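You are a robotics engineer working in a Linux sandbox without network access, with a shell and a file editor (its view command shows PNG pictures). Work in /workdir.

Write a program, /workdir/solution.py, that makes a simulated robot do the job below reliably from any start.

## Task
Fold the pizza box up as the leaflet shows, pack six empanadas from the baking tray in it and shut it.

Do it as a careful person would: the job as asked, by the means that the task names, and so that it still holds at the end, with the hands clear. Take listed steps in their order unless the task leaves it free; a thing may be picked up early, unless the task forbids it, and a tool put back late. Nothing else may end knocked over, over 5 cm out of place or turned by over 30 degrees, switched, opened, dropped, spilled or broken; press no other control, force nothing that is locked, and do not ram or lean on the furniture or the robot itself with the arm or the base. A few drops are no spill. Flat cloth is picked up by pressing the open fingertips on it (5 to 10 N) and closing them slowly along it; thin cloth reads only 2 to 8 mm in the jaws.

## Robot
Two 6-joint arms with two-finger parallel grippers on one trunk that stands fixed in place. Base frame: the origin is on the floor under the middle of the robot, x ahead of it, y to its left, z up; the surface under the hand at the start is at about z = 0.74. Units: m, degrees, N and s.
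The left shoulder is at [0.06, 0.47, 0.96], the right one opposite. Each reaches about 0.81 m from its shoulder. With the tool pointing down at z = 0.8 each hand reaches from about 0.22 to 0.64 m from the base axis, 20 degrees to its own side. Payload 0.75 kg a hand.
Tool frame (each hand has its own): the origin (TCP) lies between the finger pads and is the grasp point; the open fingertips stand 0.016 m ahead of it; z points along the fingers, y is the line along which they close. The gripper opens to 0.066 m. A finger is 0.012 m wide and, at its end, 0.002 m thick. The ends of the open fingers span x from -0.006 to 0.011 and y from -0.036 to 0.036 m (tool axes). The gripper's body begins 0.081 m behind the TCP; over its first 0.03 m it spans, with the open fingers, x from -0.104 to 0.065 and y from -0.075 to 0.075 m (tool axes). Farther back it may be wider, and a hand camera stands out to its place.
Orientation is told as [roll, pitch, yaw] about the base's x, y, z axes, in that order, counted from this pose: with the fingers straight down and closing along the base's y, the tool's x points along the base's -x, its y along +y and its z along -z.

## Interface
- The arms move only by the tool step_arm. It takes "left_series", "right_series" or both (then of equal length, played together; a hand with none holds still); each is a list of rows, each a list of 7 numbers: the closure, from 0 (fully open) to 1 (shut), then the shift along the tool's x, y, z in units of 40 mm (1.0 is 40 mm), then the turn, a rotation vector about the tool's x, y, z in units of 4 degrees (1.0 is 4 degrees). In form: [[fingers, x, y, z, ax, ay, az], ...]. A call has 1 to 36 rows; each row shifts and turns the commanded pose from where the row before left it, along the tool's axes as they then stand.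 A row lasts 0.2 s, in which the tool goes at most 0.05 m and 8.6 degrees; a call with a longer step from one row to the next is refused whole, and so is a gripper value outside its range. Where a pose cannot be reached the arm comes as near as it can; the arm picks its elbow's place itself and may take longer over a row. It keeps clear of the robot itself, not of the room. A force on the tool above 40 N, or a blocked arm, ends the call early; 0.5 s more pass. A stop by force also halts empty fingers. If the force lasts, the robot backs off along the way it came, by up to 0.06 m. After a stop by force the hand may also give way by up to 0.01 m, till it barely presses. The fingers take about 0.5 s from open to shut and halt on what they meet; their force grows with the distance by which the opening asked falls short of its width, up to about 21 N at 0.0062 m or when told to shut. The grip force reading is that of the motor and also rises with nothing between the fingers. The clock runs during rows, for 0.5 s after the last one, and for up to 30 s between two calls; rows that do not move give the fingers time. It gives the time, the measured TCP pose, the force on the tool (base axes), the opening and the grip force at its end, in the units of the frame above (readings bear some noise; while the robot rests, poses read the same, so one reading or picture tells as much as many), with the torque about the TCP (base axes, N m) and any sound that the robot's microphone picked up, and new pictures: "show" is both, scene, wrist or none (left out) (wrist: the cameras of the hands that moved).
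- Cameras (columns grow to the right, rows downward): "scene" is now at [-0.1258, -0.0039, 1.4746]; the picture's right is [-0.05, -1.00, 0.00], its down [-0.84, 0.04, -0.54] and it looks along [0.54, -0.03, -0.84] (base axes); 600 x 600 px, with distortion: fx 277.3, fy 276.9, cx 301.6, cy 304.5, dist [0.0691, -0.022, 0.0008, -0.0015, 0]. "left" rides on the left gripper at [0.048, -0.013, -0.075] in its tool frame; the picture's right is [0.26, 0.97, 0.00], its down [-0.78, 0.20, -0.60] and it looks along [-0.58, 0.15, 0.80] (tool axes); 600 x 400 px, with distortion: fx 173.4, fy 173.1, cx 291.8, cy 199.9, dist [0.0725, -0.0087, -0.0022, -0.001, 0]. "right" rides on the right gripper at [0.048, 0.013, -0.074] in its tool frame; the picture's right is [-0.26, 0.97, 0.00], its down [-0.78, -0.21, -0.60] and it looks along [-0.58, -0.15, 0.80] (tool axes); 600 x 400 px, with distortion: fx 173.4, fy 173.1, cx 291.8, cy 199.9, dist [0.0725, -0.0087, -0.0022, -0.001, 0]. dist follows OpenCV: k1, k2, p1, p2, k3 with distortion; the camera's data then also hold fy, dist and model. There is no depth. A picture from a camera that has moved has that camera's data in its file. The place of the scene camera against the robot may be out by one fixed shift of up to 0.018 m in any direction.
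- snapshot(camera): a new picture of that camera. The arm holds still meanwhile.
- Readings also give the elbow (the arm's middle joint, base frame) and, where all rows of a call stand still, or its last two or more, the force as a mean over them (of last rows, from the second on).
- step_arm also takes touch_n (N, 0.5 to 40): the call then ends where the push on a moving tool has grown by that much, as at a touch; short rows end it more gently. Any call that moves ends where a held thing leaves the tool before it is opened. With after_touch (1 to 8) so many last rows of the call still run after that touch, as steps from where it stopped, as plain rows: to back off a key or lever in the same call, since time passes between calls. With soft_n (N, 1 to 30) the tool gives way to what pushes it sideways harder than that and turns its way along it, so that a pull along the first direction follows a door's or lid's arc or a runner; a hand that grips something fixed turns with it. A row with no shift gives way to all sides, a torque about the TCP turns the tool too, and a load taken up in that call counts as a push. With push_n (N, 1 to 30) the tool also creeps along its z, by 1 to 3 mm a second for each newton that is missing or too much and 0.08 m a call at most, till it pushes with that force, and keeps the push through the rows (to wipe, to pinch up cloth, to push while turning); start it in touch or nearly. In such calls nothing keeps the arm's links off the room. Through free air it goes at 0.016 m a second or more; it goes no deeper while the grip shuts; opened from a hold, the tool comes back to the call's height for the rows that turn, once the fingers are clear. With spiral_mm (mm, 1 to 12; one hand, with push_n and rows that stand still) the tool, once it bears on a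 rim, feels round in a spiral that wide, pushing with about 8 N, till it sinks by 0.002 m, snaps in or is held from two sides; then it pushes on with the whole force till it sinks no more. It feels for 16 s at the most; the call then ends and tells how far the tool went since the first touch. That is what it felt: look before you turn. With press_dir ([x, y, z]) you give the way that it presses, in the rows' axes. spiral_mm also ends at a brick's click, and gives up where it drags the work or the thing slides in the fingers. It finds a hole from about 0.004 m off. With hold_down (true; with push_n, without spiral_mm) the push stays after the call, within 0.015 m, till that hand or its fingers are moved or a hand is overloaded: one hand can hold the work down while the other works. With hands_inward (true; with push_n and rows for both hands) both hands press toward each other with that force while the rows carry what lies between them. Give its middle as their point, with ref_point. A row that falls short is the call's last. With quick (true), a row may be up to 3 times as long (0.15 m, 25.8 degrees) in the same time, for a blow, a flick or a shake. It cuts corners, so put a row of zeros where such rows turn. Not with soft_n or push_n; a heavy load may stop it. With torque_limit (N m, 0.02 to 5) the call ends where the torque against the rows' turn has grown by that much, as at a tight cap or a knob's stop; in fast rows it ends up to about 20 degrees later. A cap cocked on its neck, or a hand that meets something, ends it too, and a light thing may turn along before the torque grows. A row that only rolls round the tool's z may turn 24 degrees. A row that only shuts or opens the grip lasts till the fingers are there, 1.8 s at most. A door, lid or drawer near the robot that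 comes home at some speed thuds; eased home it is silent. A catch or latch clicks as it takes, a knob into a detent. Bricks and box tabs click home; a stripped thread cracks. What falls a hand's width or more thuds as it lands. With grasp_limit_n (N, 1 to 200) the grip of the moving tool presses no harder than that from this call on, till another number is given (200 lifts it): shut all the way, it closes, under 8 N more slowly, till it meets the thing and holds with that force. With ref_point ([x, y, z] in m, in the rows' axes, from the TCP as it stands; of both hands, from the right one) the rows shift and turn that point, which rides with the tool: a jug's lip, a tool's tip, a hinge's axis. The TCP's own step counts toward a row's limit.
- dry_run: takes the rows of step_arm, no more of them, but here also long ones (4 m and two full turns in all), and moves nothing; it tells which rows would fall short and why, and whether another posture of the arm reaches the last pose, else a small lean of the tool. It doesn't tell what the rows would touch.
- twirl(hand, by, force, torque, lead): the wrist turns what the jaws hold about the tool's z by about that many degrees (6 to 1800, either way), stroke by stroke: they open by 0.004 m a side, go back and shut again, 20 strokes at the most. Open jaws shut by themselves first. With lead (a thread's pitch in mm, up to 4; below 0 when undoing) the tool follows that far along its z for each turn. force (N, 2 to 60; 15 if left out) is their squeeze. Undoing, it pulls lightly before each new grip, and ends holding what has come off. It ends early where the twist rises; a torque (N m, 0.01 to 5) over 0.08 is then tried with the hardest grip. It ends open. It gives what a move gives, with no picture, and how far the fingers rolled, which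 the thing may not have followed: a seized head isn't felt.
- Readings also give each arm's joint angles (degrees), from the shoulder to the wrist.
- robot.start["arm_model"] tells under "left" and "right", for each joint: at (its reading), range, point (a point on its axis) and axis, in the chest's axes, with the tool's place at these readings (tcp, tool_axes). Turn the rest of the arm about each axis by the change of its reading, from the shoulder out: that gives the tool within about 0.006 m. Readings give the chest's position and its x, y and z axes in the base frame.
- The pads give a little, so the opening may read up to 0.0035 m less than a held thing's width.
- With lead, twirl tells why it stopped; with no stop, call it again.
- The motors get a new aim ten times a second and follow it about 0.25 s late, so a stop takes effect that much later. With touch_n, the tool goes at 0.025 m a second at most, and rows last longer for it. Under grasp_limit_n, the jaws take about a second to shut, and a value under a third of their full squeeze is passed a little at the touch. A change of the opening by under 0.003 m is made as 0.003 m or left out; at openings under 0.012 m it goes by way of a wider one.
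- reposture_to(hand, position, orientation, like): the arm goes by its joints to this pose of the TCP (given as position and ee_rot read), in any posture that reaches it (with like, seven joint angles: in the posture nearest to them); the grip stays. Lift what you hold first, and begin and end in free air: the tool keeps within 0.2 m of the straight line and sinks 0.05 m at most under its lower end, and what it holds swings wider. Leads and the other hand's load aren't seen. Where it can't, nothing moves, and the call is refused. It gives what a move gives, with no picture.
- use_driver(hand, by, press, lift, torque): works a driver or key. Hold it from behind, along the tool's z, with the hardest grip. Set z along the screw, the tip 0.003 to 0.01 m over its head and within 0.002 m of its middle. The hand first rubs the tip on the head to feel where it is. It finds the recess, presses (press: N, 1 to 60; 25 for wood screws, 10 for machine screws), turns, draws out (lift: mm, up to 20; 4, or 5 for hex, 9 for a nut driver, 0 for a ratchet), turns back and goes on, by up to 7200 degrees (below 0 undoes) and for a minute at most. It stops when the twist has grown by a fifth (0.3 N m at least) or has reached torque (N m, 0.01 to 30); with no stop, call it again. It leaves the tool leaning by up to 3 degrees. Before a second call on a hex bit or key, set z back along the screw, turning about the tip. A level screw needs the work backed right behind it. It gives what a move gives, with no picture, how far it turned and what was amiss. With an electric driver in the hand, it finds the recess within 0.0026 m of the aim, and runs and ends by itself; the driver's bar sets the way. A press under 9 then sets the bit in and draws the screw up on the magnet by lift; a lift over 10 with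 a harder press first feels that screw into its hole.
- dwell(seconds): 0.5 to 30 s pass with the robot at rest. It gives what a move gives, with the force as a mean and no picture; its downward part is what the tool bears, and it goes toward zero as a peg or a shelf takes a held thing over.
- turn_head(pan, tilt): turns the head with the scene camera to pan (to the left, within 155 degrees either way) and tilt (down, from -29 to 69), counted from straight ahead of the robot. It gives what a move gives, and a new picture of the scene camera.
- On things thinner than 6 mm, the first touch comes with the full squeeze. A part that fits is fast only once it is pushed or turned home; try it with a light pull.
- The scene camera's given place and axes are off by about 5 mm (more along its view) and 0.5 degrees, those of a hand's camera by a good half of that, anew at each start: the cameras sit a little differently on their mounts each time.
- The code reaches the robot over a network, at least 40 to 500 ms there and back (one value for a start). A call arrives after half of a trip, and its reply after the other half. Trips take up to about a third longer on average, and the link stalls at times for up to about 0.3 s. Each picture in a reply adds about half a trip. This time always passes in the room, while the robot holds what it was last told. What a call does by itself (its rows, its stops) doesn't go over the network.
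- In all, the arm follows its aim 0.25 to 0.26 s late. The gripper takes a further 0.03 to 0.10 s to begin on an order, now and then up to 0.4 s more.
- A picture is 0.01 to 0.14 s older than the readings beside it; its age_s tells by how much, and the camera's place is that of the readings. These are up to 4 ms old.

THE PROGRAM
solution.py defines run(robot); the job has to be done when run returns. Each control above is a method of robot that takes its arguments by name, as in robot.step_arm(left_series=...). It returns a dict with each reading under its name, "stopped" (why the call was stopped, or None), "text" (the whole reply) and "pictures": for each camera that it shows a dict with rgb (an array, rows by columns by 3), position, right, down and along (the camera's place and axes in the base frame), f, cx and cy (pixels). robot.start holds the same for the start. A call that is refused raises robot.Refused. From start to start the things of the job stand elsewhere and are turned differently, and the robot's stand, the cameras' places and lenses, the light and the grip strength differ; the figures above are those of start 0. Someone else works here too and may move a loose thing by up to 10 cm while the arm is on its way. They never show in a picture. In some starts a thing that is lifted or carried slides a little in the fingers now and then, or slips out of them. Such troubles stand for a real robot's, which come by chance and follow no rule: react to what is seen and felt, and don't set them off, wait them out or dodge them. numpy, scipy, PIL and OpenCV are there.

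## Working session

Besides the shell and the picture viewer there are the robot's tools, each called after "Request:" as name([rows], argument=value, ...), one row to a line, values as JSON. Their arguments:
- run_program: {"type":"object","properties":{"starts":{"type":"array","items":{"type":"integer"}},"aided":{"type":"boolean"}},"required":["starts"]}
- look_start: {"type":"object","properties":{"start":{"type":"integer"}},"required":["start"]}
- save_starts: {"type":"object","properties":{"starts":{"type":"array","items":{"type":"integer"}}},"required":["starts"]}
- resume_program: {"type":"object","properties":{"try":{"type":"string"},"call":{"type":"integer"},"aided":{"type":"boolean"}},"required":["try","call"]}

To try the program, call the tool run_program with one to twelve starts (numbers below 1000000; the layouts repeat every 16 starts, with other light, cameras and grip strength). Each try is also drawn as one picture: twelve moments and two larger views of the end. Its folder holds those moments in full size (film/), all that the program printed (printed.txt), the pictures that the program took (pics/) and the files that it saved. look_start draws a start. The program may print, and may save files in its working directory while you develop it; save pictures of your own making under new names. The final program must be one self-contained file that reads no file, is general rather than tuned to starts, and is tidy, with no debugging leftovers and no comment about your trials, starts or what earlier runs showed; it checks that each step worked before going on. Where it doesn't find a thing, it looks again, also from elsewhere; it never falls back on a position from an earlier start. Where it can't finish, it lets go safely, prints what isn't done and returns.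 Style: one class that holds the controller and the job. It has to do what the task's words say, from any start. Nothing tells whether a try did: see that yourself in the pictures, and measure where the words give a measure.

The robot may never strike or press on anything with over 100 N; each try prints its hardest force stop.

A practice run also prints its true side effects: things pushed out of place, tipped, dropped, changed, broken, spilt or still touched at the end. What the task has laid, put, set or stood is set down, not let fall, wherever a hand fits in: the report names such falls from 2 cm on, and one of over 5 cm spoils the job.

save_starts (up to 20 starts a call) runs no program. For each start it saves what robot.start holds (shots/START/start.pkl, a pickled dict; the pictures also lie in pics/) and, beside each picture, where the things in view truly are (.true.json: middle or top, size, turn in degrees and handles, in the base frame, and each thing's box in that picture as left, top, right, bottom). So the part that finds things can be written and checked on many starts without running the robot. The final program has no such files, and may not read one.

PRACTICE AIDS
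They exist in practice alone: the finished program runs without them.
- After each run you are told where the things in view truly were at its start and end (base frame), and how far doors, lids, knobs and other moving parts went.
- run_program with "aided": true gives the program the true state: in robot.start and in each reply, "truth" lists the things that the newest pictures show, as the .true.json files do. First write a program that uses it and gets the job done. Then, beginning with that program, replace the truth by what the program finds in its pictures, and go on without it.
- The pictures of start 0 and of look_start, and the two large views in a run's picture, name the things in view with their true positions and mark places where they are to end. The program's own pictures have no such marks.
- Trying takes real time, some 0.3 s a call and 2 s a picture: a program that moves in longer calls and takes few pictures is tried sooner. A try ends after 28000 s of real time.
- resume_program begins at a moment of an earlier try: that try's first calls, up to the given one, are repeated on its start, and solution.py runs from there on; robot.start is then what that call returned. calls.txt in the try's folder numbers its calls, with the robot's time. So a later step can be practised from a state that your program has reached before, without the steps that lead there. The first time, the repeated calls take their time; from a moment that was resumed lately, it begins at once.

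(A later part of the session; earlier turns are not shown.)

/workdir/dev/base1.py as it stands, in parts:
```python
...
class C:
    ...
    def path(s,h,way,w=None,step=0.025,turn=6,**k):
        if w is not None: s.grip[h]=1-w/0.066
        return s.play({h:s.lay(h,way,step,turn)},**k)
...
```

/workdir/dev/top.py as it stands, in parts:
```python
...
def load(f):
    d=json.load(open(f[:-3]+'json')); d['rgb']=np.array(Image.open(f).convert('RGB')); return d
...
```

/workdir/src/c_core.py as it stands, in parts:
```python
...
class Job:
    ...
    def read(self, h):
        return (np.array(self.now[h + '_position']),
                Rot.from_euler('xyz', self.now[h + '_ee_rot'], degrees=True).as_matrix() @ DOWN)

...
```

View /workdir/v0.png

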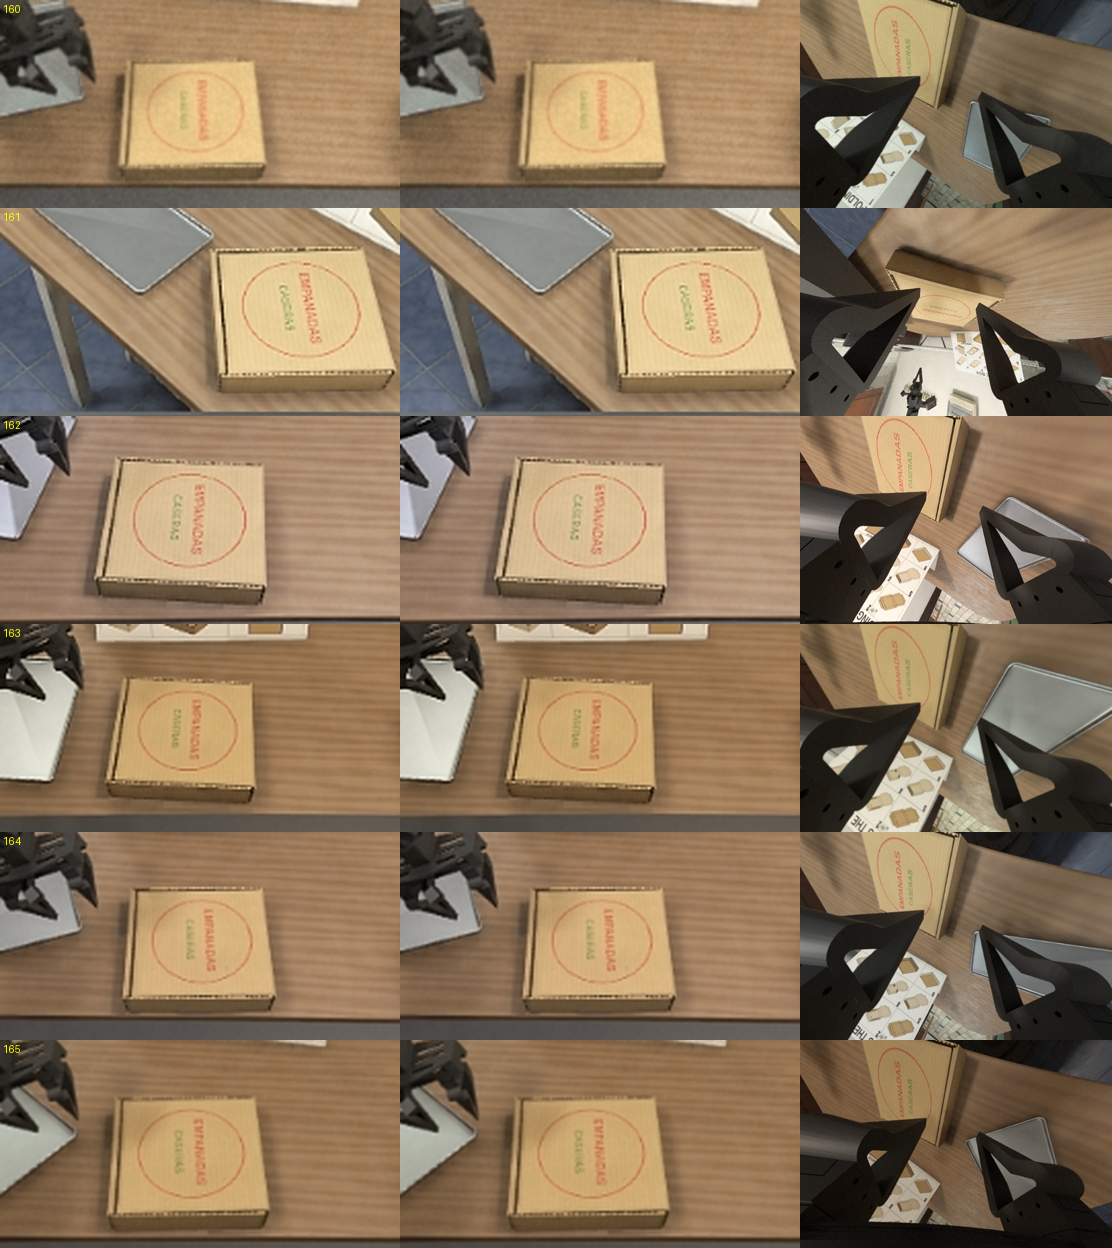

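View /workdir/v1.png

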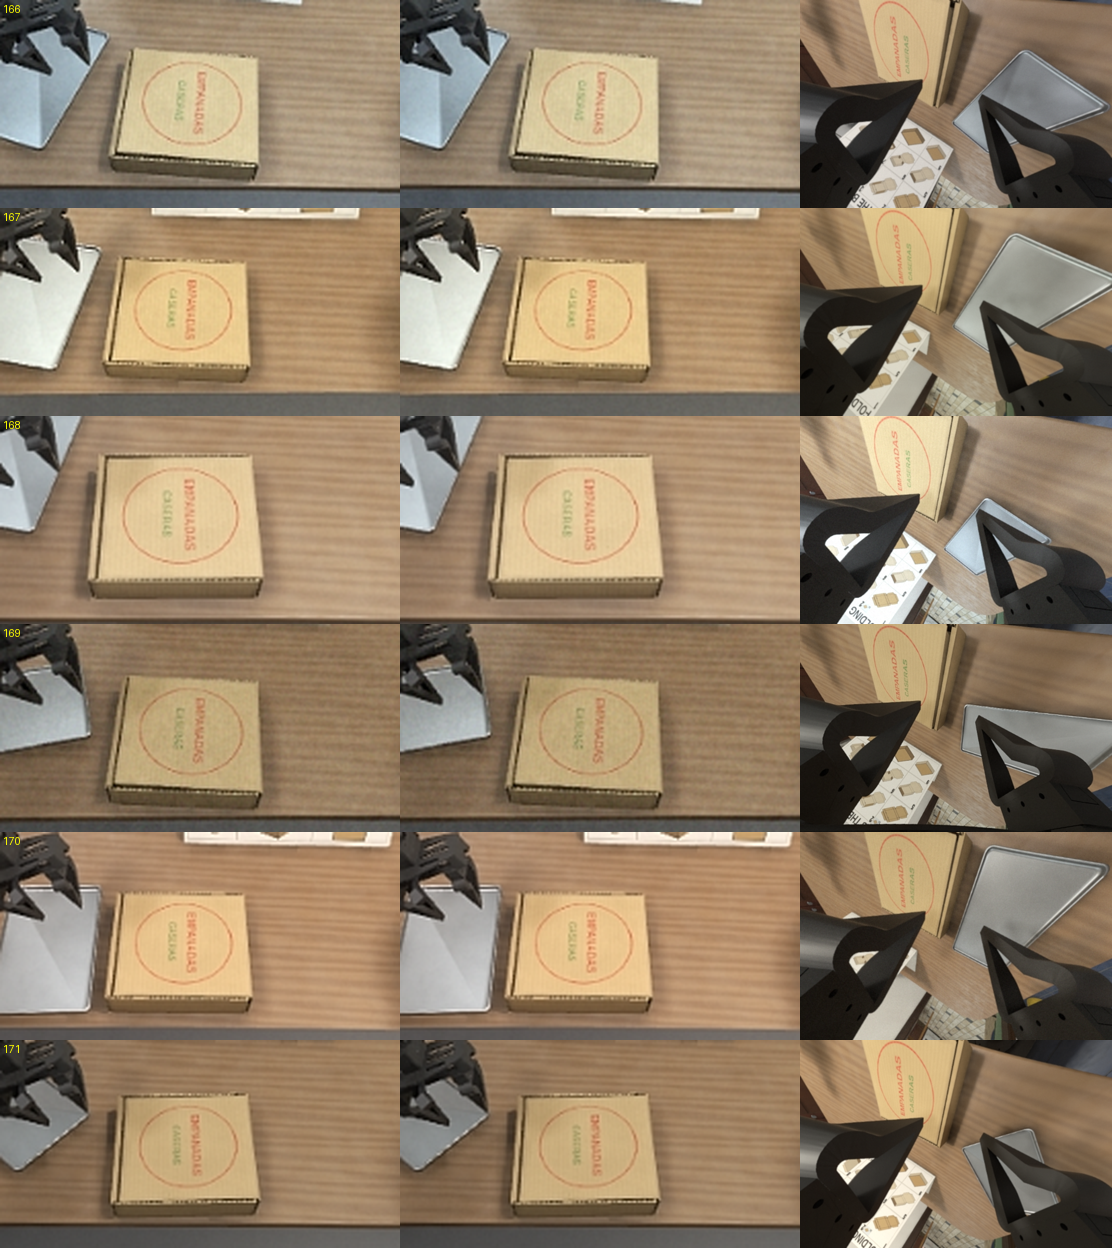

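```bash
cd /workdir && tail -5 runs/100_start160/calls.txt; wc -l runs/100_start160/calls.txt; ls runs/100_start160/pics/*.png | sed 's/.*\///' | sort -n | tail -32 | tr '\n' ' '; grep -n "snapshot" runs/100_start160/calls.txt | tail -12; cat runs/100_start160/printed.txt
```

```text
1143 1616.3 s step_arm
1144 1617.6 s step_arm
1145 1617.8 s snapshot
1146 1618.1 s snapshot
1147 1622.0 s step_arm
1147 runs/100_start160/calls.txt
1051_scene.png 1052_scene.png 1055_left.png 1057_left.png 1067_scene.png 1068_left.png 1076_scene.png 1077_scene.png 1080_left.png 1082_left.png 1089_scene.png 1090_left.png 1099_scene.png 1100_scene.png 1103_left.png 1105_left.png 1113_scene.png 1114_left.png 1123_scene.png 1124_scene.png 1127_left.png 1129_left.png 1139_scene.png 1140_left.png 1149_scene.png 1150_scene.png 1153_scene.png 1154_left.png 1166_scene.png 1167_left.png 1189_scene.png 1190_left.png 1083:1083 1512.0 s snapshot
1085:1085 1513.2 s snapshot
1095:1095 1528.3 s snapshot
1096:1096 1528.6 s snapshot
1105:1105 1542.4 s snapshot
1106:1106 1542.8 s snapshot
1109:1109 1547.1 s snapshot
1110:1110 1547.4 s snapshot
1122:1122 1576.7 s snapshot
1123:1123 1577.0 s snapshot
1145:1145 1617.8 s snapshot
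1146:1146 1618.1 s snapshot
Done at 97 s: find the blank.
Done at 97 s: make room.
Done at 514 s: fold the side walls up.
Done at 654 s: fold the front ears in.
Done at 726 s: fold the front wall up.
Done at 811 s: lock the inner wall.
Done at 871 s: fold the back ears in.
Done at 1286 s: fold the wings and the flap up.
Done at 1333 s: fold the back wall up.
Done at 1542 s: pack the empanadas.
Done at 1622 s: shut the lid.
Done at 1622 s: put things back.
```

```bash
cd /workdir && cat > dev/verify.py <<'P'
import sys,glob,re,json,os
import numpy as np
from PIL import Image,ImageDraw
run=sys.argv[1]; dirs=sorted(glob.glob(f'runs/{run}_start*'))
rows=[]
for d in dirs:
    t={m[2]:float(m[1]) for m in re.finditer(r'Done at (\d+) s: ([^.]*)',open(d+'/printed.txt').read())}
    times=[float(l.split()[1]) for l in open(d+'/calls.txt') if l.split()[2] in('snapshot','turn_head')]
    pics=[f for n,f in sorted((int(os.path.basename(f).split('_')[0]),f) for f in glob.glob(d+'/pics/*.png'))]
    pairs=list(zip(times[::-1],pics[::-1]))[::-1]
    def last(cam,T): return [f for n,f in pairs if cam in os.path.basename(f) and n<=T+1][-1]
    def crop(f,c=(0.38,0.06,0.76),r=75):
        j=json.load(open(f[:-3]+'json')); v=np.array(c)-j['position']; z=v@j['along']
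        u,w=j['f']*(v@j['right'])/z+j['cx'],j['f']*(v@j['down'])/z+j['cy']
        return Image.open(f).crop((u-r*1.5,w-r*0.9,u+r*1.1,w+r*0.6)).resize((400,230),Image.LANCZOS)
    im=crop(last('scene',t.get('pack the empanadas',1e9)))
    a,b=t.get('fold the back wall up',0),t.get('pack the empanadas',1e9)
    sc=[f for n,f in pairs if a<n<=b+1]
    rounds=sum('scene' in os.path.basename(f) and 'scene' in os.path.basename(g) for f,g in zip(sc,sc[1:]))
    print(d,len(times),len(pics),'stock-takings',rounds)
    ImageDraw.Draw(im).text((3,3),d[-3:],fill='yellow'); rows.append(im)
M=Image.new('RGB',(1200,230*((len(rows)+2)//3)))
for i,r in enumerate(rows): M.paste(r,(400*(i%3),230*(i//3)))
M.save('v2.png')
P
python3 dev/verify.py 100
```

```text
Traceback (most recent call last):
  File "/workdir/dev/verify.py", line 16, in <module>
    im=crop(last('scene',t.get('pack the empanadas',1e9)))
            ~~~~^^^^^^^^^^^^^^^^^^^^^^^^^^^^^^^^^^^^^^^^^
  File "/workdir/dev/verify.py", line 11, in last
    def last(cam,T): return [f for n,f in pairs if cam in os.path.basename(f) and n<=T+1][-1]
                            ~~~~~~~~~~~~~~~~~~~~~~~~~~~~~~~~~~~~~~~~~~~~~~~~~~~~~~~~~~~~~^^^^
IndexError: list index out of range
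```

View /workdir/v2.png

```text
The path /workdir/v2.png does not exist. Please provide a valid path.
```

```bash
cd /workdir && for d in runs/100_start*; do echo $d $(grep -c -E 'snapshot|turn_head' $d/calls.txt) $(ls $d/pics/*.png | wc -l) $(wc -l < $d/calls.txt) $(tail -1 $d/calls.txt); done; awk '{print $3}' runs/100_start160/calls.txt | sort | uniq -c
```

```text
runs/100_start160 186 189 1147 1147 1622.0 s step_arm
runs/100_start161 207 210 1299 1299 1948.9 s snapshot
runs/100_start162 228 231 1559 1559 2195.5 s step_arm
runs/100_start163 172 175 996 996 1552.9 s step_arm
runs/100_start164 226 229 1454 1454 1896.2 s step_arm
runs/100_start165 196 199 1239 1239 1559.1 s step_arm
runs/100_start166 184 187 1107 1107 1514.9 s step_arm
runs/100_start167 218 221 1502 1502 2039.1 s step_arm
runs/100_start168 183 186 1089 1089 1448.6 s step_arm
runs/100_start169 186 189 1150 1150 2017.7 s step_arm
runs/100_start170 217 220 1360 1360 1928.8 s step_arm
runs/100_start171 208 211 1358 1358 2344.4 s step_arm
   1147 s
```

```bash
cd /workdir && sed -i 's/l.split()\[2\] in/l.split()[3] in/' dev/verify.py && python3 dev/verify.py 100
```

```text
runs/100_start160 186 189 stock-takings 7
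runs/100_start161 207 210 stock-takings 7
runs/100_start162 228 231 stock-takings 7
runs/100_start163 172 175 stock-takings 7
runs/100_start164 226 229 stock-takings 10
runs/100_start165 196 199 stock-takings 7
runs/100_start166 184 187 stock-takings 7
runs/100_start167 218 221 stock-takings 7
runs/100_start168 183 186 stock-takings 8
runs/100_start169 186 189 stock-takings 6
runs/100_start170 217 220 stock-takings 10
runs/100_start171 208 211 stock-takings 6
```

View /workdir/v2.png

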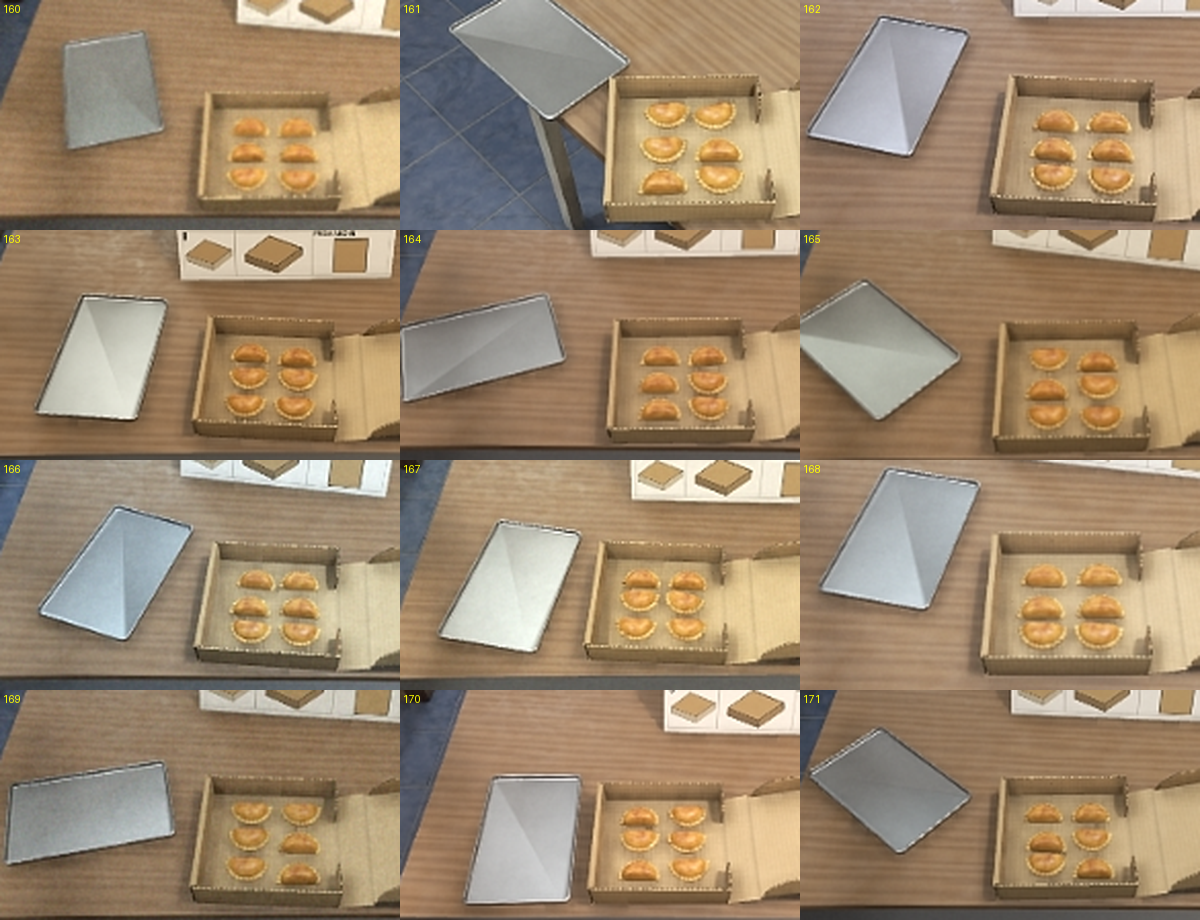

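```bash
cd /workdir && cat > dev/strip.py <<'P'
import sys,glob,re,json,os
import numpy as np
from PIL import Image,ImageDraw
d,a,b,mode=sys.argv[1],float(sys.argv[2]),float(sys.argv[3]),sys.argv[4]
c=tuple(map(float,sys.argv[5].split(','))) if len(sys.argv)>5 else (0.4,0.12,75)
times=[float(l.split()[1]) for l in open(d+'/calls.txt') if l.split()[3] in('snapshot','turn_head')]
pics=[f for n,f in sorted((int(os.path.basename(f).split('_')[0]),f) for f in glob.glob(d+'/pics/*.png'))]
pairs=[(n,f) for n,f in list(zip(times[::-1],pics[::-1]))[::-1] if a<=n<=b]
sc=lambda f:'scene' in os.path.basename(f)
if mode=='stock': pairs=[q for p,q in zip(pairs,pairs[1:]) if sc(p[1]) and sc(q[1])]
elif mode=='scene': pairs=[p for p in pairs if sc(p[1])]
def crop(f,r=c[2]):
    if not sc(f): return Image.open(f).resize((300,172))
    j=json.load(open(f[:-3]+'json')); v=np.array([*c[:2],0.76])-j['position']; z=v@j['along']
    u,w=j['f']*(v@j['right'])/z+j['cx'],j['f']*(v@j['down'])/z+j['cy']
    return Image.open(f).crop((u-r*1.3,w-r*0.75,u+r*1.3,w+r*0.75)).resize((300,172),Image.LANCZOS)
M=Image.new('RGB',(1200,172*((len(pairs)+3)//4)))
for i,(n,f) in enumerate(pairs):
    im=crop(f); ImageDraw.Draw(im).text((3,3),'%.0f %s'%(n,os.path.basename(f)),fill='yellow'); M.paste(im,(300*(i%4),172*(i//4)))
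M.save(sys.argv[6] if len(sys.argv)>6 else 'v.png')
P
python3 dev/strip.py runs/100_start161 90 290 scene 0.42,-0.15,130 v0.png
python3 dev/strip.py runs/100_start164 1530 1820 stock 0.42,0.18,75 a.png
python3 dev/strip.py runs/100_start168 1165 1375 stock 0.42,0.15,75 b.png
python3 dev/strip.py runs/100_start170 1540 1848 stock 0.38,0.12,75 c.png
python3 -c "
from PIL import Image
I=[Image.open(f) for f in('a.png','b.png','c.png')]
M=Image.new('RGB',(1200,sum(i.height for i in I)));y=0
for i in I: M.paste(i,(0,y)); y+=i.height
M.save('v1.png')"
awk '$2>90 && $2<290' runs/100_start161/calls.txt | grep -v -E "step_arm$|snapshot$" | cut -c1-220
```

```text
89 180.5 s reposture_to
94 188.9 s reposture_to
127 242.6 s reposture_to
132 250.5 s reposture_to
145 270.8 s reposture_to
150 278.6 s reposture_to
```

View /workdir/v0.png

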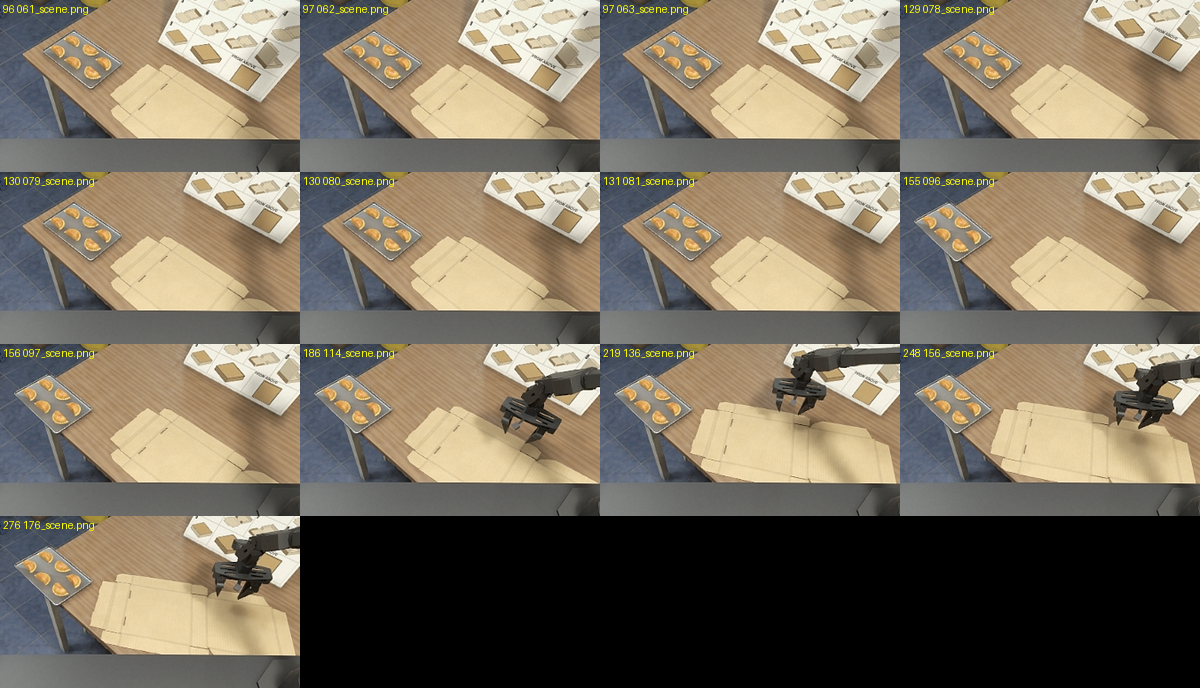

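View /workdir/v1.png

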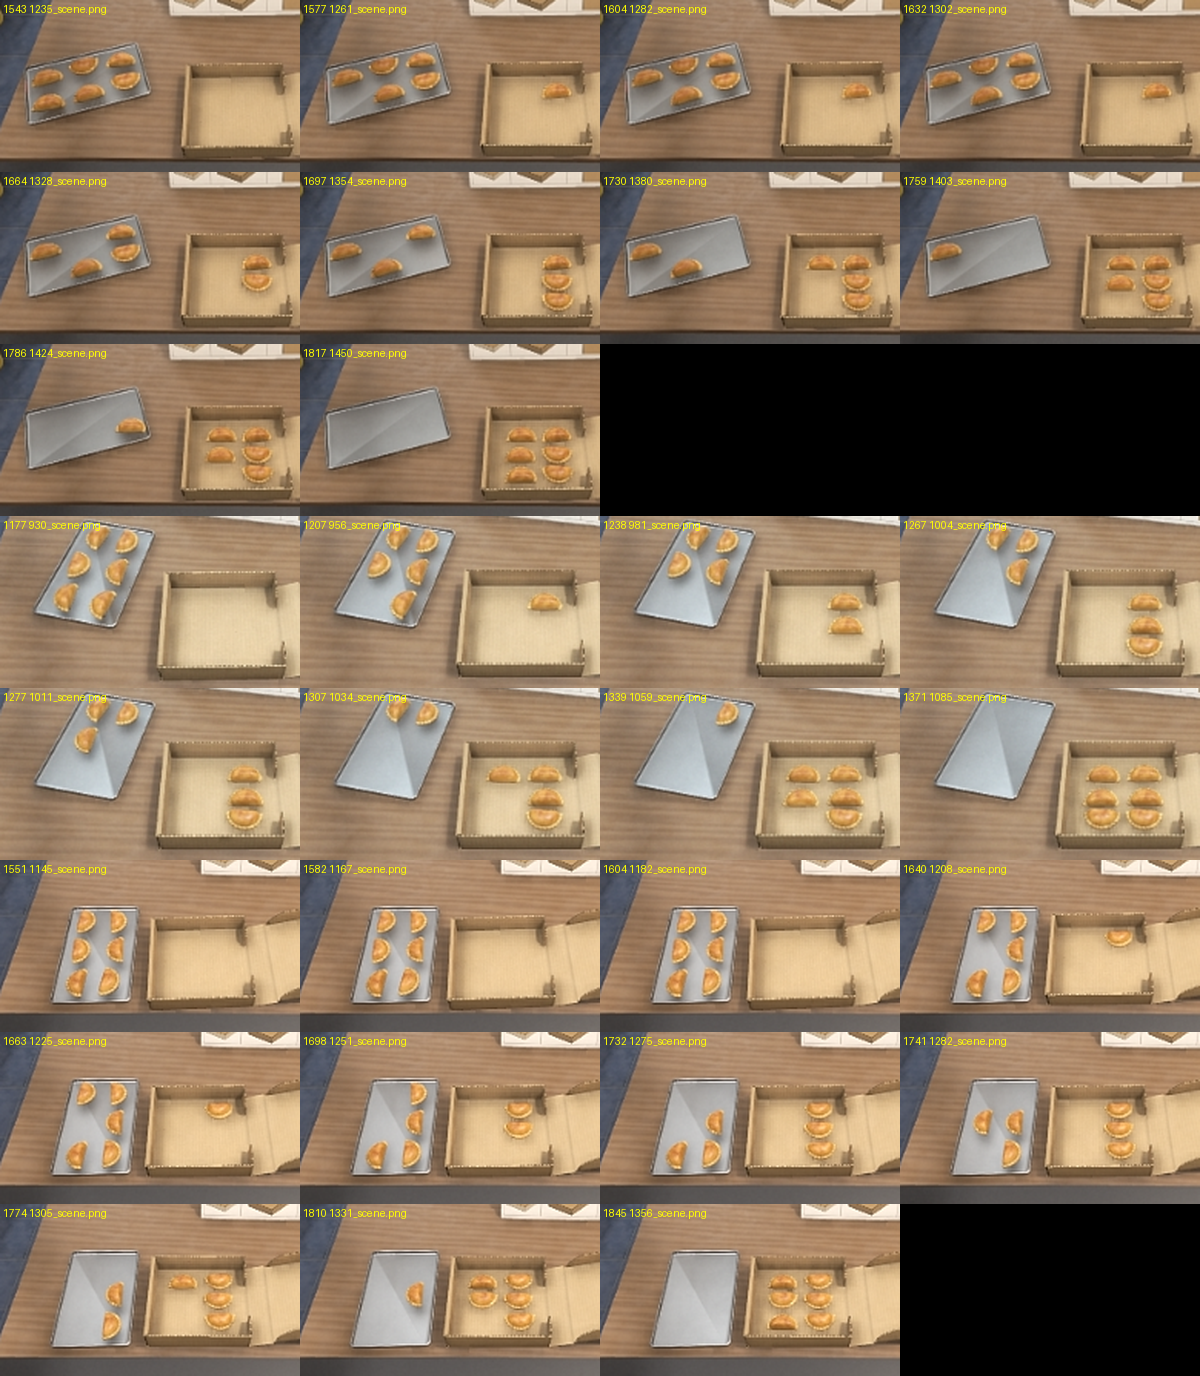

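```bash
cd /workdir && python3 dev/strip.py runs/100_start161 180 420 all 0.42,-0.15,130 v0.png; awk '$2>156 && $2<372 {printf "%s:%s:%s ",$1,$2,substr($4,1,4)}' runs/100_start161/calls.txt; ls runs/098_start17 runs/098_start49; grep -h -o "force stops [0-9]*" -r runs/098* 2>/dev/null | head
```

```text
77:159.5:step 78:161.0:step 79:162.3:step 80:163.4:step 81:169.0:step 82:170.5:step 83:171.4:step 84:172.7:step 85:174.0:step 86:176.2:step 87:177.7:step 88:179.6:step 89:180.5:repo 90:185.7:step 91:185.8:snap 92:186.2:snap 93:188.0:step 94:188.9:repo 95:189.8:step 96:191.3:step 97:192.7:step 98:193.8:step 99:198.9:step 100:200.4:step 101:201.3:step 102:202.6:step 103:203.9:step 104:208.1:step 105:208.9:step 106:209.9:step 107:210.8:step 108:212.3:step 109:214.2:step 110:218.9:step 111:219.1:snap 112:219.4:snap 113:220.9:step 114:222.4:step 115:223.9:step 116:224.8:step 117:226.1:step 118:227.2:step 119:231.9:step 120:233.4:step 121:234.3:step 122:235.6:step 123:236.9:step 124:238.2:step 125:239.7:step 126:241.6:step 127:242.6:repo 128:247.3:step 129:247.5:snap 130:247.8:snap 131:249.6:step 132:250.5:repo 133:251.4:step 134:252.9:step 135:254.2:step 136:255.3:step 137:260.0:step 138:261.5:step 139:262.4:step 140:263.7:step 141:265.0:step 142:266.4:step 143:267.9:step 144:269.8:step 145:270.8:repo 146:275.5:step 147:275.7:snap 148:276.1:snap 149:277.6:step 150:278.6:repo 151:279.5:step 152:281.0:step 153:282.3:step 154:283.4:step 155:288.1:step 156:289.6:step 157:290.8:step 158:292.1:step 159:293.4:step 160:294.6:step 161:296.1:step 162:298.2:step 163:299.1:repo 164:303.8:step 165:304.0:snap 166:304.4:snap 167:305.9:step 168:306.8:repo 169:307.7:step 170:309.2:step 171:310.5:step 172:311.6:step 173:316.3:step 174:317.8:step 175:318.8:step 176:320.1:step 177:321.3:step 178:322.6:step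 179:324.1:step 180:326.0:step 181:327.1:repo 182:331.8:step 183:331.9:snap 184:332.3:snap 185:333.8:step 186:334.8:repo 187:335.7:step 188:337.2:step 189:338.5:step 190:339.6:step 191:344.3:step 192:345.8:step 193:346.7:step 194:348.0:step 195:349.4:step 196:350.7:step 197:352.2:step 198:354.1:step 199:355.1:repo 200:359.8:step 201:360.0:snap 202:360.3:snap 203:361.6:step 204:362.6:step 205:363.7:step 206:364.6:step 207:365.9:step 208:366.8:repo 209:368.7:step 210:368.9:snap 211:369.4:snap runs/098_start17:
calls.txt
film
film.png
log.txt
looks.pkl
pics
printed.txt
solution.py
states.json

runs/098_start49:
calls.txt
film
film.png
log.txt
looks.pkl
pics
printed.txt
solution.py
states.json
```

View /workdir/v0.png

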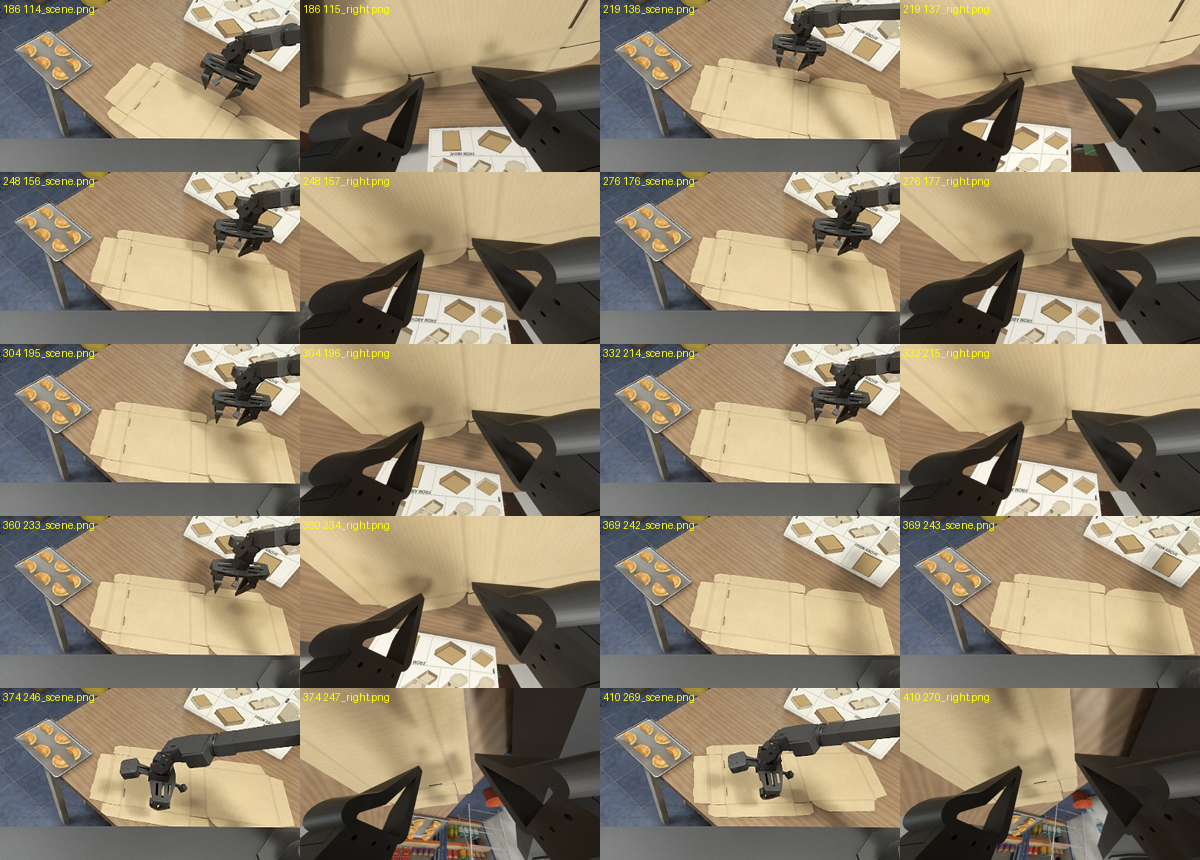

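```bash
cd /workdir && cat dev/dbg.py; cat dev/t.py; grep -n -i -E "stop|dragged" runs/098_start17/log.txt | head -30 | cut -c1-260
```

```text
import pickle, json
TRUTH={'front':'front wall','top':'wall top','inner':'inner wall','back':'back wall','lid':'lid','flap':'lid flap'}
for _s,_n in ((1,'left '),(-1,'right ')):
    for _a,_b in (('side','side'),('front ear','front ear'),('back ear','back ear'),('wing','lid wing')): TRUTH[_a,_s]=_n+_b
SHORT={k:(k if isinstance(k,str) else ''.join(w[0] for w in k[0].split())+'+-'[k[1]<0]) for k in TRUTH}
_match=match; LAST={}
def match(*a,**k):
    r=_match(*a,**k); LAST['share']=r[2]; LAST['n']=LAST.get('n',0)+1; return r
class Dev(Job):
    def __init__(s,robot,state=None):
        Job.__init__(s,robot); s.seen={}; s.looks=[]; s.count={}; s.buf=[]; s.gauge=np.zeros(2); s.states={}; s.logf=open('log.txt','w'); s.calls=0
        if state:
            s.casts={k:[0.0]*5 for k in MOUNT}
            for k,v in state.items(): setattr(s,k,np.array(v) if isinstance(v,list) else v)
            s.places={k:np.array(v) for k,v in s.places.items()}
            for h in SIDE: s.resync(h)
            for h in SIDE: s.reposture(h,s.pose(h)[0]+Z*0.003,s.pose(h)[1])
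    def log(s,*a): print(*a,file=s.logf,flush=True)
    def note(s,t): s.buf.append(t)
    def mark(s,name):
        s.states[name]=dict(time=s.now['time'],x=s.x.tolist(),gauge=s.gauge.tolist(),casts={k:[float(c) for c in v] for k,v in s.casts.items()},places={k:v.tolist() for k,v in s.places.items()}); json.dump(s.states,open('states.json','w')); s.log('== %s t=%.1f'%(name,s.now['time']))
    def play(s,plans,**k):
        ok=Job.play(s,plans,**k)
        ex=[l for l in s.now['text'].split('\n') if not l.startswith(('time','left_','right_','chest','head','stops so far','left joints','right joints'))]
        if ex: s.note('>>%s'%[e[:300] if 'reach' in e else 'slip' if 'left the tool' in e else 'FORCE' if 'passed its' in e else e[:70] for e in ex])
        return ok
    def view(s,name):
        v=Job.view(s,name); s.count[name]=s.count.get(name,0)+1
        for x in s.now.get('truth',[]): s.seen[x['name']]=dict(x,t=s.now['time'])
        s.vs=getattr(s,'vs',[])[-3:]+[dict(name=name,pose=s.read(name) if name in SIDE else None,pic={k:(cv2.imencode('.png',a)[1] if k=='rgb' else a) for k,a in s.now['pictures'][name].items()},truth=s.now.get('truth'))]
        return v
    def ang(s,n): return s.seen.get('pizza box '+TRUTH[n],{'now':0})['now']
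    def survey(s):
        Job.survey(s)
        if 'pizza box' in s.seen: s.gauge=s.x[:2]-s.seen['pizza box']['centre'][:2]
        s.log('survey',(s.gauge*1000).round(1),*[np.degrees(s.x[OFFSET[h]]).round(1) for h in SIDE],*[(s.x[MOUNT[h]][:3]*1000).round(1) for h in MOUNT],round(s.x[3]*1000,1),'cast',*['%.2f'%np.median(c) for c in s.casts.values()])
    def look(s,*hands,guesses=()):
        x0=s.x.copy(); LAST['n']=0; ok=Job.look(s,*hands,guesses=guesses); moved={n for g in guesses for n in g}; b=s.seen.get('pizza box')
        with open('looks.pkl','ab') as f: pickle.dump(dict(time=s.now['time'],x0=x0,x=s.x.copy(),guesses=guesses,views=s.vs[-1-len(hands):],seen=dict(s.seen),gauge=s.gauge),f)
        s.looks.append(0)
        if s.buf: s.log('   ',' '.join(s.buf)); s.buf=[]
        an=' '.join('%s=%.0f'%(SHORT[n],s.angle(n))+('[%.0f]'%s.ang(n) if b else '') for n in ANGLE if n in (moved or {}) or b and abs(s.angle(n)-s.ang(n))>4)
        s.log('L%d t%.0f %s%.2f%s (%.0f %.0f %.1f)'%(len(s.looks)-1,s.now['time'],''.join(h[0] for h in hands),LAST['share'],'*'*(LAST['n']-1),*s.x[:2]*1000,np.degrees(s.x[2])),'e(%.0f %.0f %.0f)'%(*(s.x[:2]-s.gauge-b['centre'][:2])*1000,(np.degrees(s.x[2])-b['yaw'])%360-180) if b else '',an)
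        return ok
    def find(s,name):
        p=Job.find(s,name); t=s.seen.get({'tray':'baking tray','leaflet':'box leaflet'}[name])
        s.log('find',name,'t%.0f'%s.now['time'],None if p is None else (p*[1000,1000,57.3]).round(),t and (t['centre'],t['yaw'],t.get('tilt'),round(t['t'])),*s.buf); s.buf=[]; return p
    def trail(s,h,a,w,P,n,side):
        T=s.point(h,tip(side,s.width(h))); s.note('%d:%.0f/%.0f/%.0f,%.0f'%(a,(s.width(h)-w)*1000,s.now[h+'_grip_force'],s.force(h)[2],np.linalg.norm(s.force(h))))
    def probe(s,h,*names):
        if not PROBE: return
        r=s.robot.snapshot(camera=h); T={x['name']:x for x in r.get('truth',[])}; b=T.get('pizza box')
        s.note('[%s %s]'%(' '.join('%.0f'%T['pizza box '+TRUTH[n]]['now'] if 'pizza box '+TRUTH[n] in T else '?' for n in names),b and '%.0f,%.0f'%tuple((b['centre'][:2]+s.gauge-s.x[:2])*1000)))
    def spotted(s,p,u):
        E=[t for t in s.now.get('truth',[]) if t['name']=='empanada']
        if E:
            e=min(E,key=lambda e:np.linalg.norm(e['centre'][:2]-p[:2])); d=(p[:2]-e['centre'][:2])*1000
            s.note('emp(%.0f %.0f) d(%.0f %.0f %.0f)'%(*p[:2]*1000,*d,(np.degrees(np.arctan2(u[1],u[0]))-e['yaw']+90)%180-90))
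    def show(s,tag,h,side=0):
        t=tip(side,s.width(h)); f=lambda v:'(%s)'%' '.join('%.0f'%x for x in v); c,B=s.box()
        s.log('   ',tag,h[0],'tip',f((s.point(h,t)-c)@B*1000),'err',f((s.point(h,t)-s.aim[h][0]-s.aim[h][1]@t)*1000),'F',f(s.force(h)),'w%.1f/%.0f g%.0f'%(s.width(h)*1000,s.jaws[h]*1000,s.now[h+'_grip_force']),*s.buf); s.buf=[]
    def steps_from(s,a,b=99):
        try:
            for i,(what,step) in list(enumerate(s.steps()))[a:b+1]:
                for k in range(2):
                    try: step(); break
                    except (GiveUp,s.robot.Refused) as e:
                        import traceback
                        s.log('GIVEUP',what,e,*[f.name for f in traceback.extract_tb(e.__traceback__)][1:]); s.let_go()
                else: return
                s.log('   ',*s.buf); s.buf=[]; s.mark(str(i))
        except Exception as e:
            import traceback; s.log('ERROR',traceback.format_exc()[-900:])
        finally: s.log('   ',*s.buf)
STATE=None; PROBE=True
STATE=None; PROBE=False
def run(robot):
    s=Dev(robot); s.steps_from(0,0)
    try:
        place=s.find('tray'); s.slide('tray',place+Y*0.125); h='left'
        for k in range(7):
            s.park(h); outside=s.stock(h,'scene')[0]
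            pick=sorted(outside,key=lambda e:-np.linalg.norm((e[0]-shoulder(h))[:2]))[int(k==6)]
            T=lambda:min((t for t in s.now['truth'] if t['name']=='empanada'),key=lambda t:np.linalg.norm(t['centre'][:2]-pick[0][:2]))
            t0=T(); foot=s.take(h,*pick,20 if k!=3 else 8,0)
            if foot is None: s.log('lost',*s.buf); s.buf=[]; continue
            p,R=s.taken[1]; s.travel(h,nearest(h,(p+[-0.1,-0.05,0.1],R))); s.view(h); t1=T() if 0 else max((t for t in s.now['truth'] if t['name']=='empanada'),key=lambda t:t['centre'][2])
            # set it down as it lay
            back=(t0['yaw']-t1['yaw']+90)%180-90
            s.log('   held',t0['centre'],t0['yaw'],'->',t1['yaw'],t1.get('tilt'),'w%.1f'%(s.width(h)*1000),*s.buf); s.buf=[]
            s.over(h,(p+Z*0.03,R),0.84); s.go(h,(p,R),step=0.008); s.settle(h,tries=1); s.grip(h,s.width(h)+0.013); s.rise(h,0.84)
    except Exception as e:
        import traceback; s.log('ERROR',traceback.format_exc()[-900:]); return
18:    dragged r tip (116 26 3) err (-2 -3 0) F (-17 -12 32) w58.0/60 g0
19:    dragged l tip (-116 210 4) err (4 1 0) F (7 -7 6) w0.0/0 g26
22:    dragged r tip (142 3 3) err (4 -6 0) F (-7 -10 27) w58.0/60 g0
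23:    dragged l tip (-89 205 4) err (5 4 1) F (10 -7 7) w0.0/0 g23
30:    dragged r tip (3 -79 4) err (-2 -1 -0) F (3 7 8) w59.6/60 g0
42:    dragged r tip (26 -191 4) err (1 -5 -0) F (6 -4 8) w59.9/60 g0
43:    dragged l tip (-52 165 2) err (2 3 1) F (-7 12 18) w0.0/0 g26
46:    dragged r tip (43 -195 4) err (0 -5 -0) F (9 -5 9) w60.5/60 g1
47:    dragged l tip (-38 160 2) err (5 5 0) F (-5 11 15) w0.0/0 g25
50:    dragged r tip (49 -196 4) err (2 -6 0) F (7 -7 14) w59.4/60 g0
51:    dragged l tip (-34 159 2) err (8 6 0) F (-2 12 24) w0.0/0 g26
54:    dragged r tip (52 -198 3) err (1 -8 -0) F (-15 -14 33) w60.1/60 g0
55:    dragged l tip (-24 159 2) err (0 3 0) F (6 -2 12) w0.0/0 g23
58:    dragged r tip (48 -200 3) err (0 -6 -1) F (-13 -6 31) w59.1/60 g0
59:    dragged l tip (-19 158 2) err (0 0 0) F (-2 4 2) w0.0/0 g23
62:    dragged r tip (49 -200 3) err (0 -7 -0) F (-7 -8 27) w59.2/60 g0
63:    dragged l tip (-20 158 2) err (2 4 0) F (6 -3 14) w0.0/0 g25
80:    dragged r tip (60 43 4) err (-7 7 -0) F (-13 -2 24) w59.9/60 g0
84:    dragged r tip (50 101 4) err (6 -4 0) F (13 4 19) w59.6/60 g0
125:    dragged r tip (-9 -194 4) err (1 -3 -0) F (-5 -11 23) w59.6/60 g0
140:    dragged r tip (20 -194 4) err (0 -3 0) F (12 3 6) w59.4/60 g0
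149:    dragged r tip (82 -197 3) err (-0 -2 -0) F (-13 -6 29) w58.1/60 g0
150:    dragged l tip (12 35 2) err (-4 -2 -0) F (-7 3 18) w0.0/0 g25
161:    dragged r tip (-17 -322 4) err (-2 1 -0) F (-14 1 27) w60.2/60 g1
171:    dragged r tip (-72 -317 4) err (0 -2 -0) F (9 1 3) w59.9/60 g0
174:    dragged r tip (-16 -314 4) err (-1 1 -0) F (-15 1 30) w60.2/60 g1
175:    dragged l tip (-18 49 3) err (3 1 1) F (11 -9 4) w0.0/0 g25
```

```bash
cd /workdir && sed -n 14,72p runs/098_start17/log.txt | cut -c1-200; for d in runs/098_* runs/09[0-7]_*; do [ -f $d/log.txt ] && echo $d drags $(grep -c "dragged r" $d/log.txt) force $(grep "dragged" $d/log.txt | grep -c FORCE) giveup $(grep -c "GIVEUP.*slide" $d/log.txt); done | awk '$3>0' | tail -40
```

```text
find tray t167 [555. 225.  42.] ([0.557, 0.095, 0.746], 137.0, 0, 98)
    tray [0.555      0.225      0.73303829]
L0 t167 0.63 (304 -226 -44.9) e(0 -0 0) 
    hold l tip (-62 179 4) err (1 -1 -0) F (7 -10 10) w0.0/0 g26
    dragged r tip (116 26 3) err (-2 -3 0) F (-17 -12 32) w58.0/60 g0
    dragged l tip (-116 210 4) err (4 1 0) F (7 -7 6) w0.0/0 g26
L1 t201 r0.68 (361 -187 -22.4) e(0 -4 1) 
    hold l tip (-58 183 4) err (0 -0 -1) F (-7 7 18) w0.0/0 g23
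    dragged r tip (142 3 3) err (4 -6 0) F (-7 -10 27) w58.0/60 g0
    dragged l tip (-89 205 4) err (5 4 1) F (10 -7 7) w0.0/0 g23
L2 t234 r0.70 (411 -150 -1.7) e(-0 -3 0) 
find leaflet t239 [ 645. -475.  -42.] ([0.701, -0.544, 0.873], -135.0, 0, 239)
survey [-1.6  6.2] [-1.9  0.9 -0.5  6.8  1.3 -0.9] [-0.1  0.   0.1  2.2 -0.9  0.3] [-1.9 -2.2 -0.6] [-3.6 -0.5  2.5] [-13.9   4.7 -21.2] -1.4 cast -0.10 -0.03 -0.04
   
== 1 t=337.7
L3 t343 r0.67 (410 -149 -1.7) e(1 0 0) 
    dragged r tip (3 -79 4) err (-2 -1 -0) F (3 7 8) w59.6/60 g0
L4 t360 r0.71 (409 -184 -1.7) e(1 1 0) 
    d13 2:-0/19/30,35 5:-5/7/30,33 9:-5/6/30,33 13:-5/5/33,37 18:-5/8/28,33 24:-5/6/30,34 31:-5/3/30,34 38:-5/0/30,34
L5 t390 r0.67 (411 -183 -2.1) e(1 1 -0) s-=24[19]
    >>['slip'] r2.0 83:-6/0/14,15
L6 t421 r0.59 (427 -186 -3.4) e(2 1 1) s-=34[32]
    r1.1 146:-3/0/24,25
L7 t456 r0.60 (425 -188 -3.8) e(0 -0 0) s-=78[75]
    >>['slip'] r1.9/F26 r2.7/F28 r1.6 157:-2/12/30,35
L8 t497 r0.52* (441 -188 -5.6) e(0 1 0) s-=88[85] fe-=-28[-6] be-=-28[-7]
L9 t505 r0.68 (441 -188 -5.5) e(0 1 0) fe-=-28[-6] be-=-28[-7]
    hold l tip (3 153 1) err (1 -1 -1) F (3 -2 18) w0.0/0 g26
    dragged r tip (26 -191 4) err (1 -5 -0) F (6 -4 8) w59.9/60 g0
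    dragged l tip (-52 165 2) err (2 3 1) F (-7 12 18) w0.0/0 g26
L10 t546 r0.67 (427 -181 -6.4) e(0 1 1) fe-=-28[-6] be-=-28[-7]
    hold l tip (3 153 2) err (1 -1 -1) F (-9 7 20) w0.0/0 g26
    dragged r tip (43 -195 4) err (0 -5 -0) F (9 -5 9) w60.5/60 g1
    dragged l tip (-38 160 2) err (5 5 0) F (-5 11 15) w0.0/0 g25
L11 t586 r0.67 (423 -179 -6.3) e(-0 1 -0) fe-=-28[-6] be-=-28[-7]
    hold l tip (-1 152 1) err (1 -0 -1) F (1 -2 11) w0.0/0 g26
    dragged r tip (49 -196 4) err (2 -6 0) F (7 -7 14) w59.4/60 g0
    dragged l tip (-34 159 2) err (8 6 0) F (-2 12 24) w0.0/0 g26
L12 t626 r0.69 (413 -180 -4.0) e(-0 1 0) fe-=-28[-6] be-=-28[-7]
    hold l tip (-0 152 2) err (0 -0 -1) F (7 -6 12) w0.0/0 g22
    dragged r tip (52 -198 3) err (1 -8 -0) F (-15 -14 33) w60.1/60 g0
    dragged l tip (-24 159 2) err (0 3 0) F (6 -2 12) w0.0/0 g23
L13 t667 r0.69 (413 -180 -3.7) e(0 0 0) fe-=-28[-6] be-=-28[-7]
    hold l tip (1 151 2) err (0 -0 -1) F (4 -4 14) w0.0/0 g22
    dragged r tip (48 -200 3) err (0 -6 -1) F (-13 -6 31) w59.1/60 g0
    dragged l tip (-19 158 2) err (0 0 0) F (-2 4 2) w0.0/0 g23
L14 t708 r0.68 (412 -180 -3.7) e(-0 1 0) fe-=-28[-6] be-=-28[-7]
    hold l tip (0 151 1) err (0 -0 -1) F (-7 6 17) w0.0/0 g25
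    dragged r tip (49 -200 3) err (0 -7 -0) F (-7 -8 27) w59.2/60 g0
    dragged l tip (-20 158 2) err (2 4 0) F (6 -3 14) w0.0/0 g25
L15 t746 r0.70 (412 -180 -3.6) e(0 1 0) fe-=-28[-6] be-=-28[-7]
    d4 2:-5/0/-5,18
L16 t771 r0.69 (394 -180 -2.0) e(1 0 -0) s+=1[0] fe-=-28[-6] be-=-28[-7]
    d15 2:-0/17/21,30 >>['FORCE'] 5:-5/0/2,5 9:-9/0/15,22
L17 t796 r0.68 (384 -180 -1.7) e(0 1 0) s+=1[1] fe-=-28[-6] be-=-28[-7]
    >>['FORCE'] d7 2:-4/7/14,21 5:-4/9/15,22 9:-4/13/16,23 13:-5/11/19,25 18:-5/10/19,25 24:-5/9/20,26 31:-5/6/20,26 38:-5/5/20,26
L18 t831 r0.66 (361 -183 -0.8) e(1 1 0) s+=17[16] fe-=-28[-6] be-=-28[-7]
    >>['slip'] r2.6 74:-7/0/13,17
L19 t862 r0.58 (350 -185 -0.5) e(0 0 1) s+=34[30] fe-=-28[-6] be-=-28[-7]
runs/098_start100 drags 9 force 0 giveup 0
runs/098_start103 drags 7 force 0 giveup 0
runs/098_start106 drags 13 force 6 giveup 0
runs/098_start109 drags 8 force 0 giveup 0
runs/098_start112 drags 32 force 22 giveup 0
runs/098_start146 drags 12 force 0 giveup 0
runs/098_start17 drags 17 force 0 giveup 0
runs/098_start33 drags 23 force 0 giveup 0
runs/098_start49 drags 10 force 1 giveup 0
runs/098_start65 drags 11 force 0 giveup 0
runs/098_start81 drags 9 force 0 giveup 0
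runs/098_start97 drags 14 force 0 giveup 0
runs/090_start112 drags 8 force 2 giveup 0
runs/090_start114 drags 8 force 0 giveup 0
runs/090_start115 drags 9 force 1 giveup 0
runs/090_start116 drags 8 force 0 giveup 0
runs/090_start117 drags 8 force 0 giveup 0
runs/090_start118 drags 7 force 0 giveup 0
runs/090_start119 drags 8 force 0 giveup 0
runs/090_start120 drags 7 force 0 giveup 0
runs/090_start121 drags 8 force 0 giveup 0
runs/090_start122 drags 6 force 0 giveup 0
runs/090_start124 drags 14 force 0 giveup 0
runs/090_start127 drags 10 force 0 giveup 0
runs/091_start128 drags 9 force 0 giveup 0
runs/091_start130 drags 10 force 0 giveup 0
runs/091_start131 drags 13 force 0 giveup 0
runs/091_start132 drags 15 force 6 giveup 0
runs/091_start133 drags 10 force 0 giveup 0
runs/091_start134 drags 15 force 0 giveup 1
runs/091_start135 drags 8 force 0 giveup 0
runs/091_start136 drags 7 force 0 giveup 0
runs/091_start137 drags 8 force 0 giveup 0
runs/091_start138 drags 8 force 0 giveup 0
runs/091_start139 drags 12 force 0 giveup 0
runs/091_start141 drags 16 force 8 giveup 0
runs/097_start17 drags 2 force 0 giveup 0
runs/097_start33 drags 2 force 0 giveup 0
runs/097_start65 drags 2 force 1 giveup 0
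```

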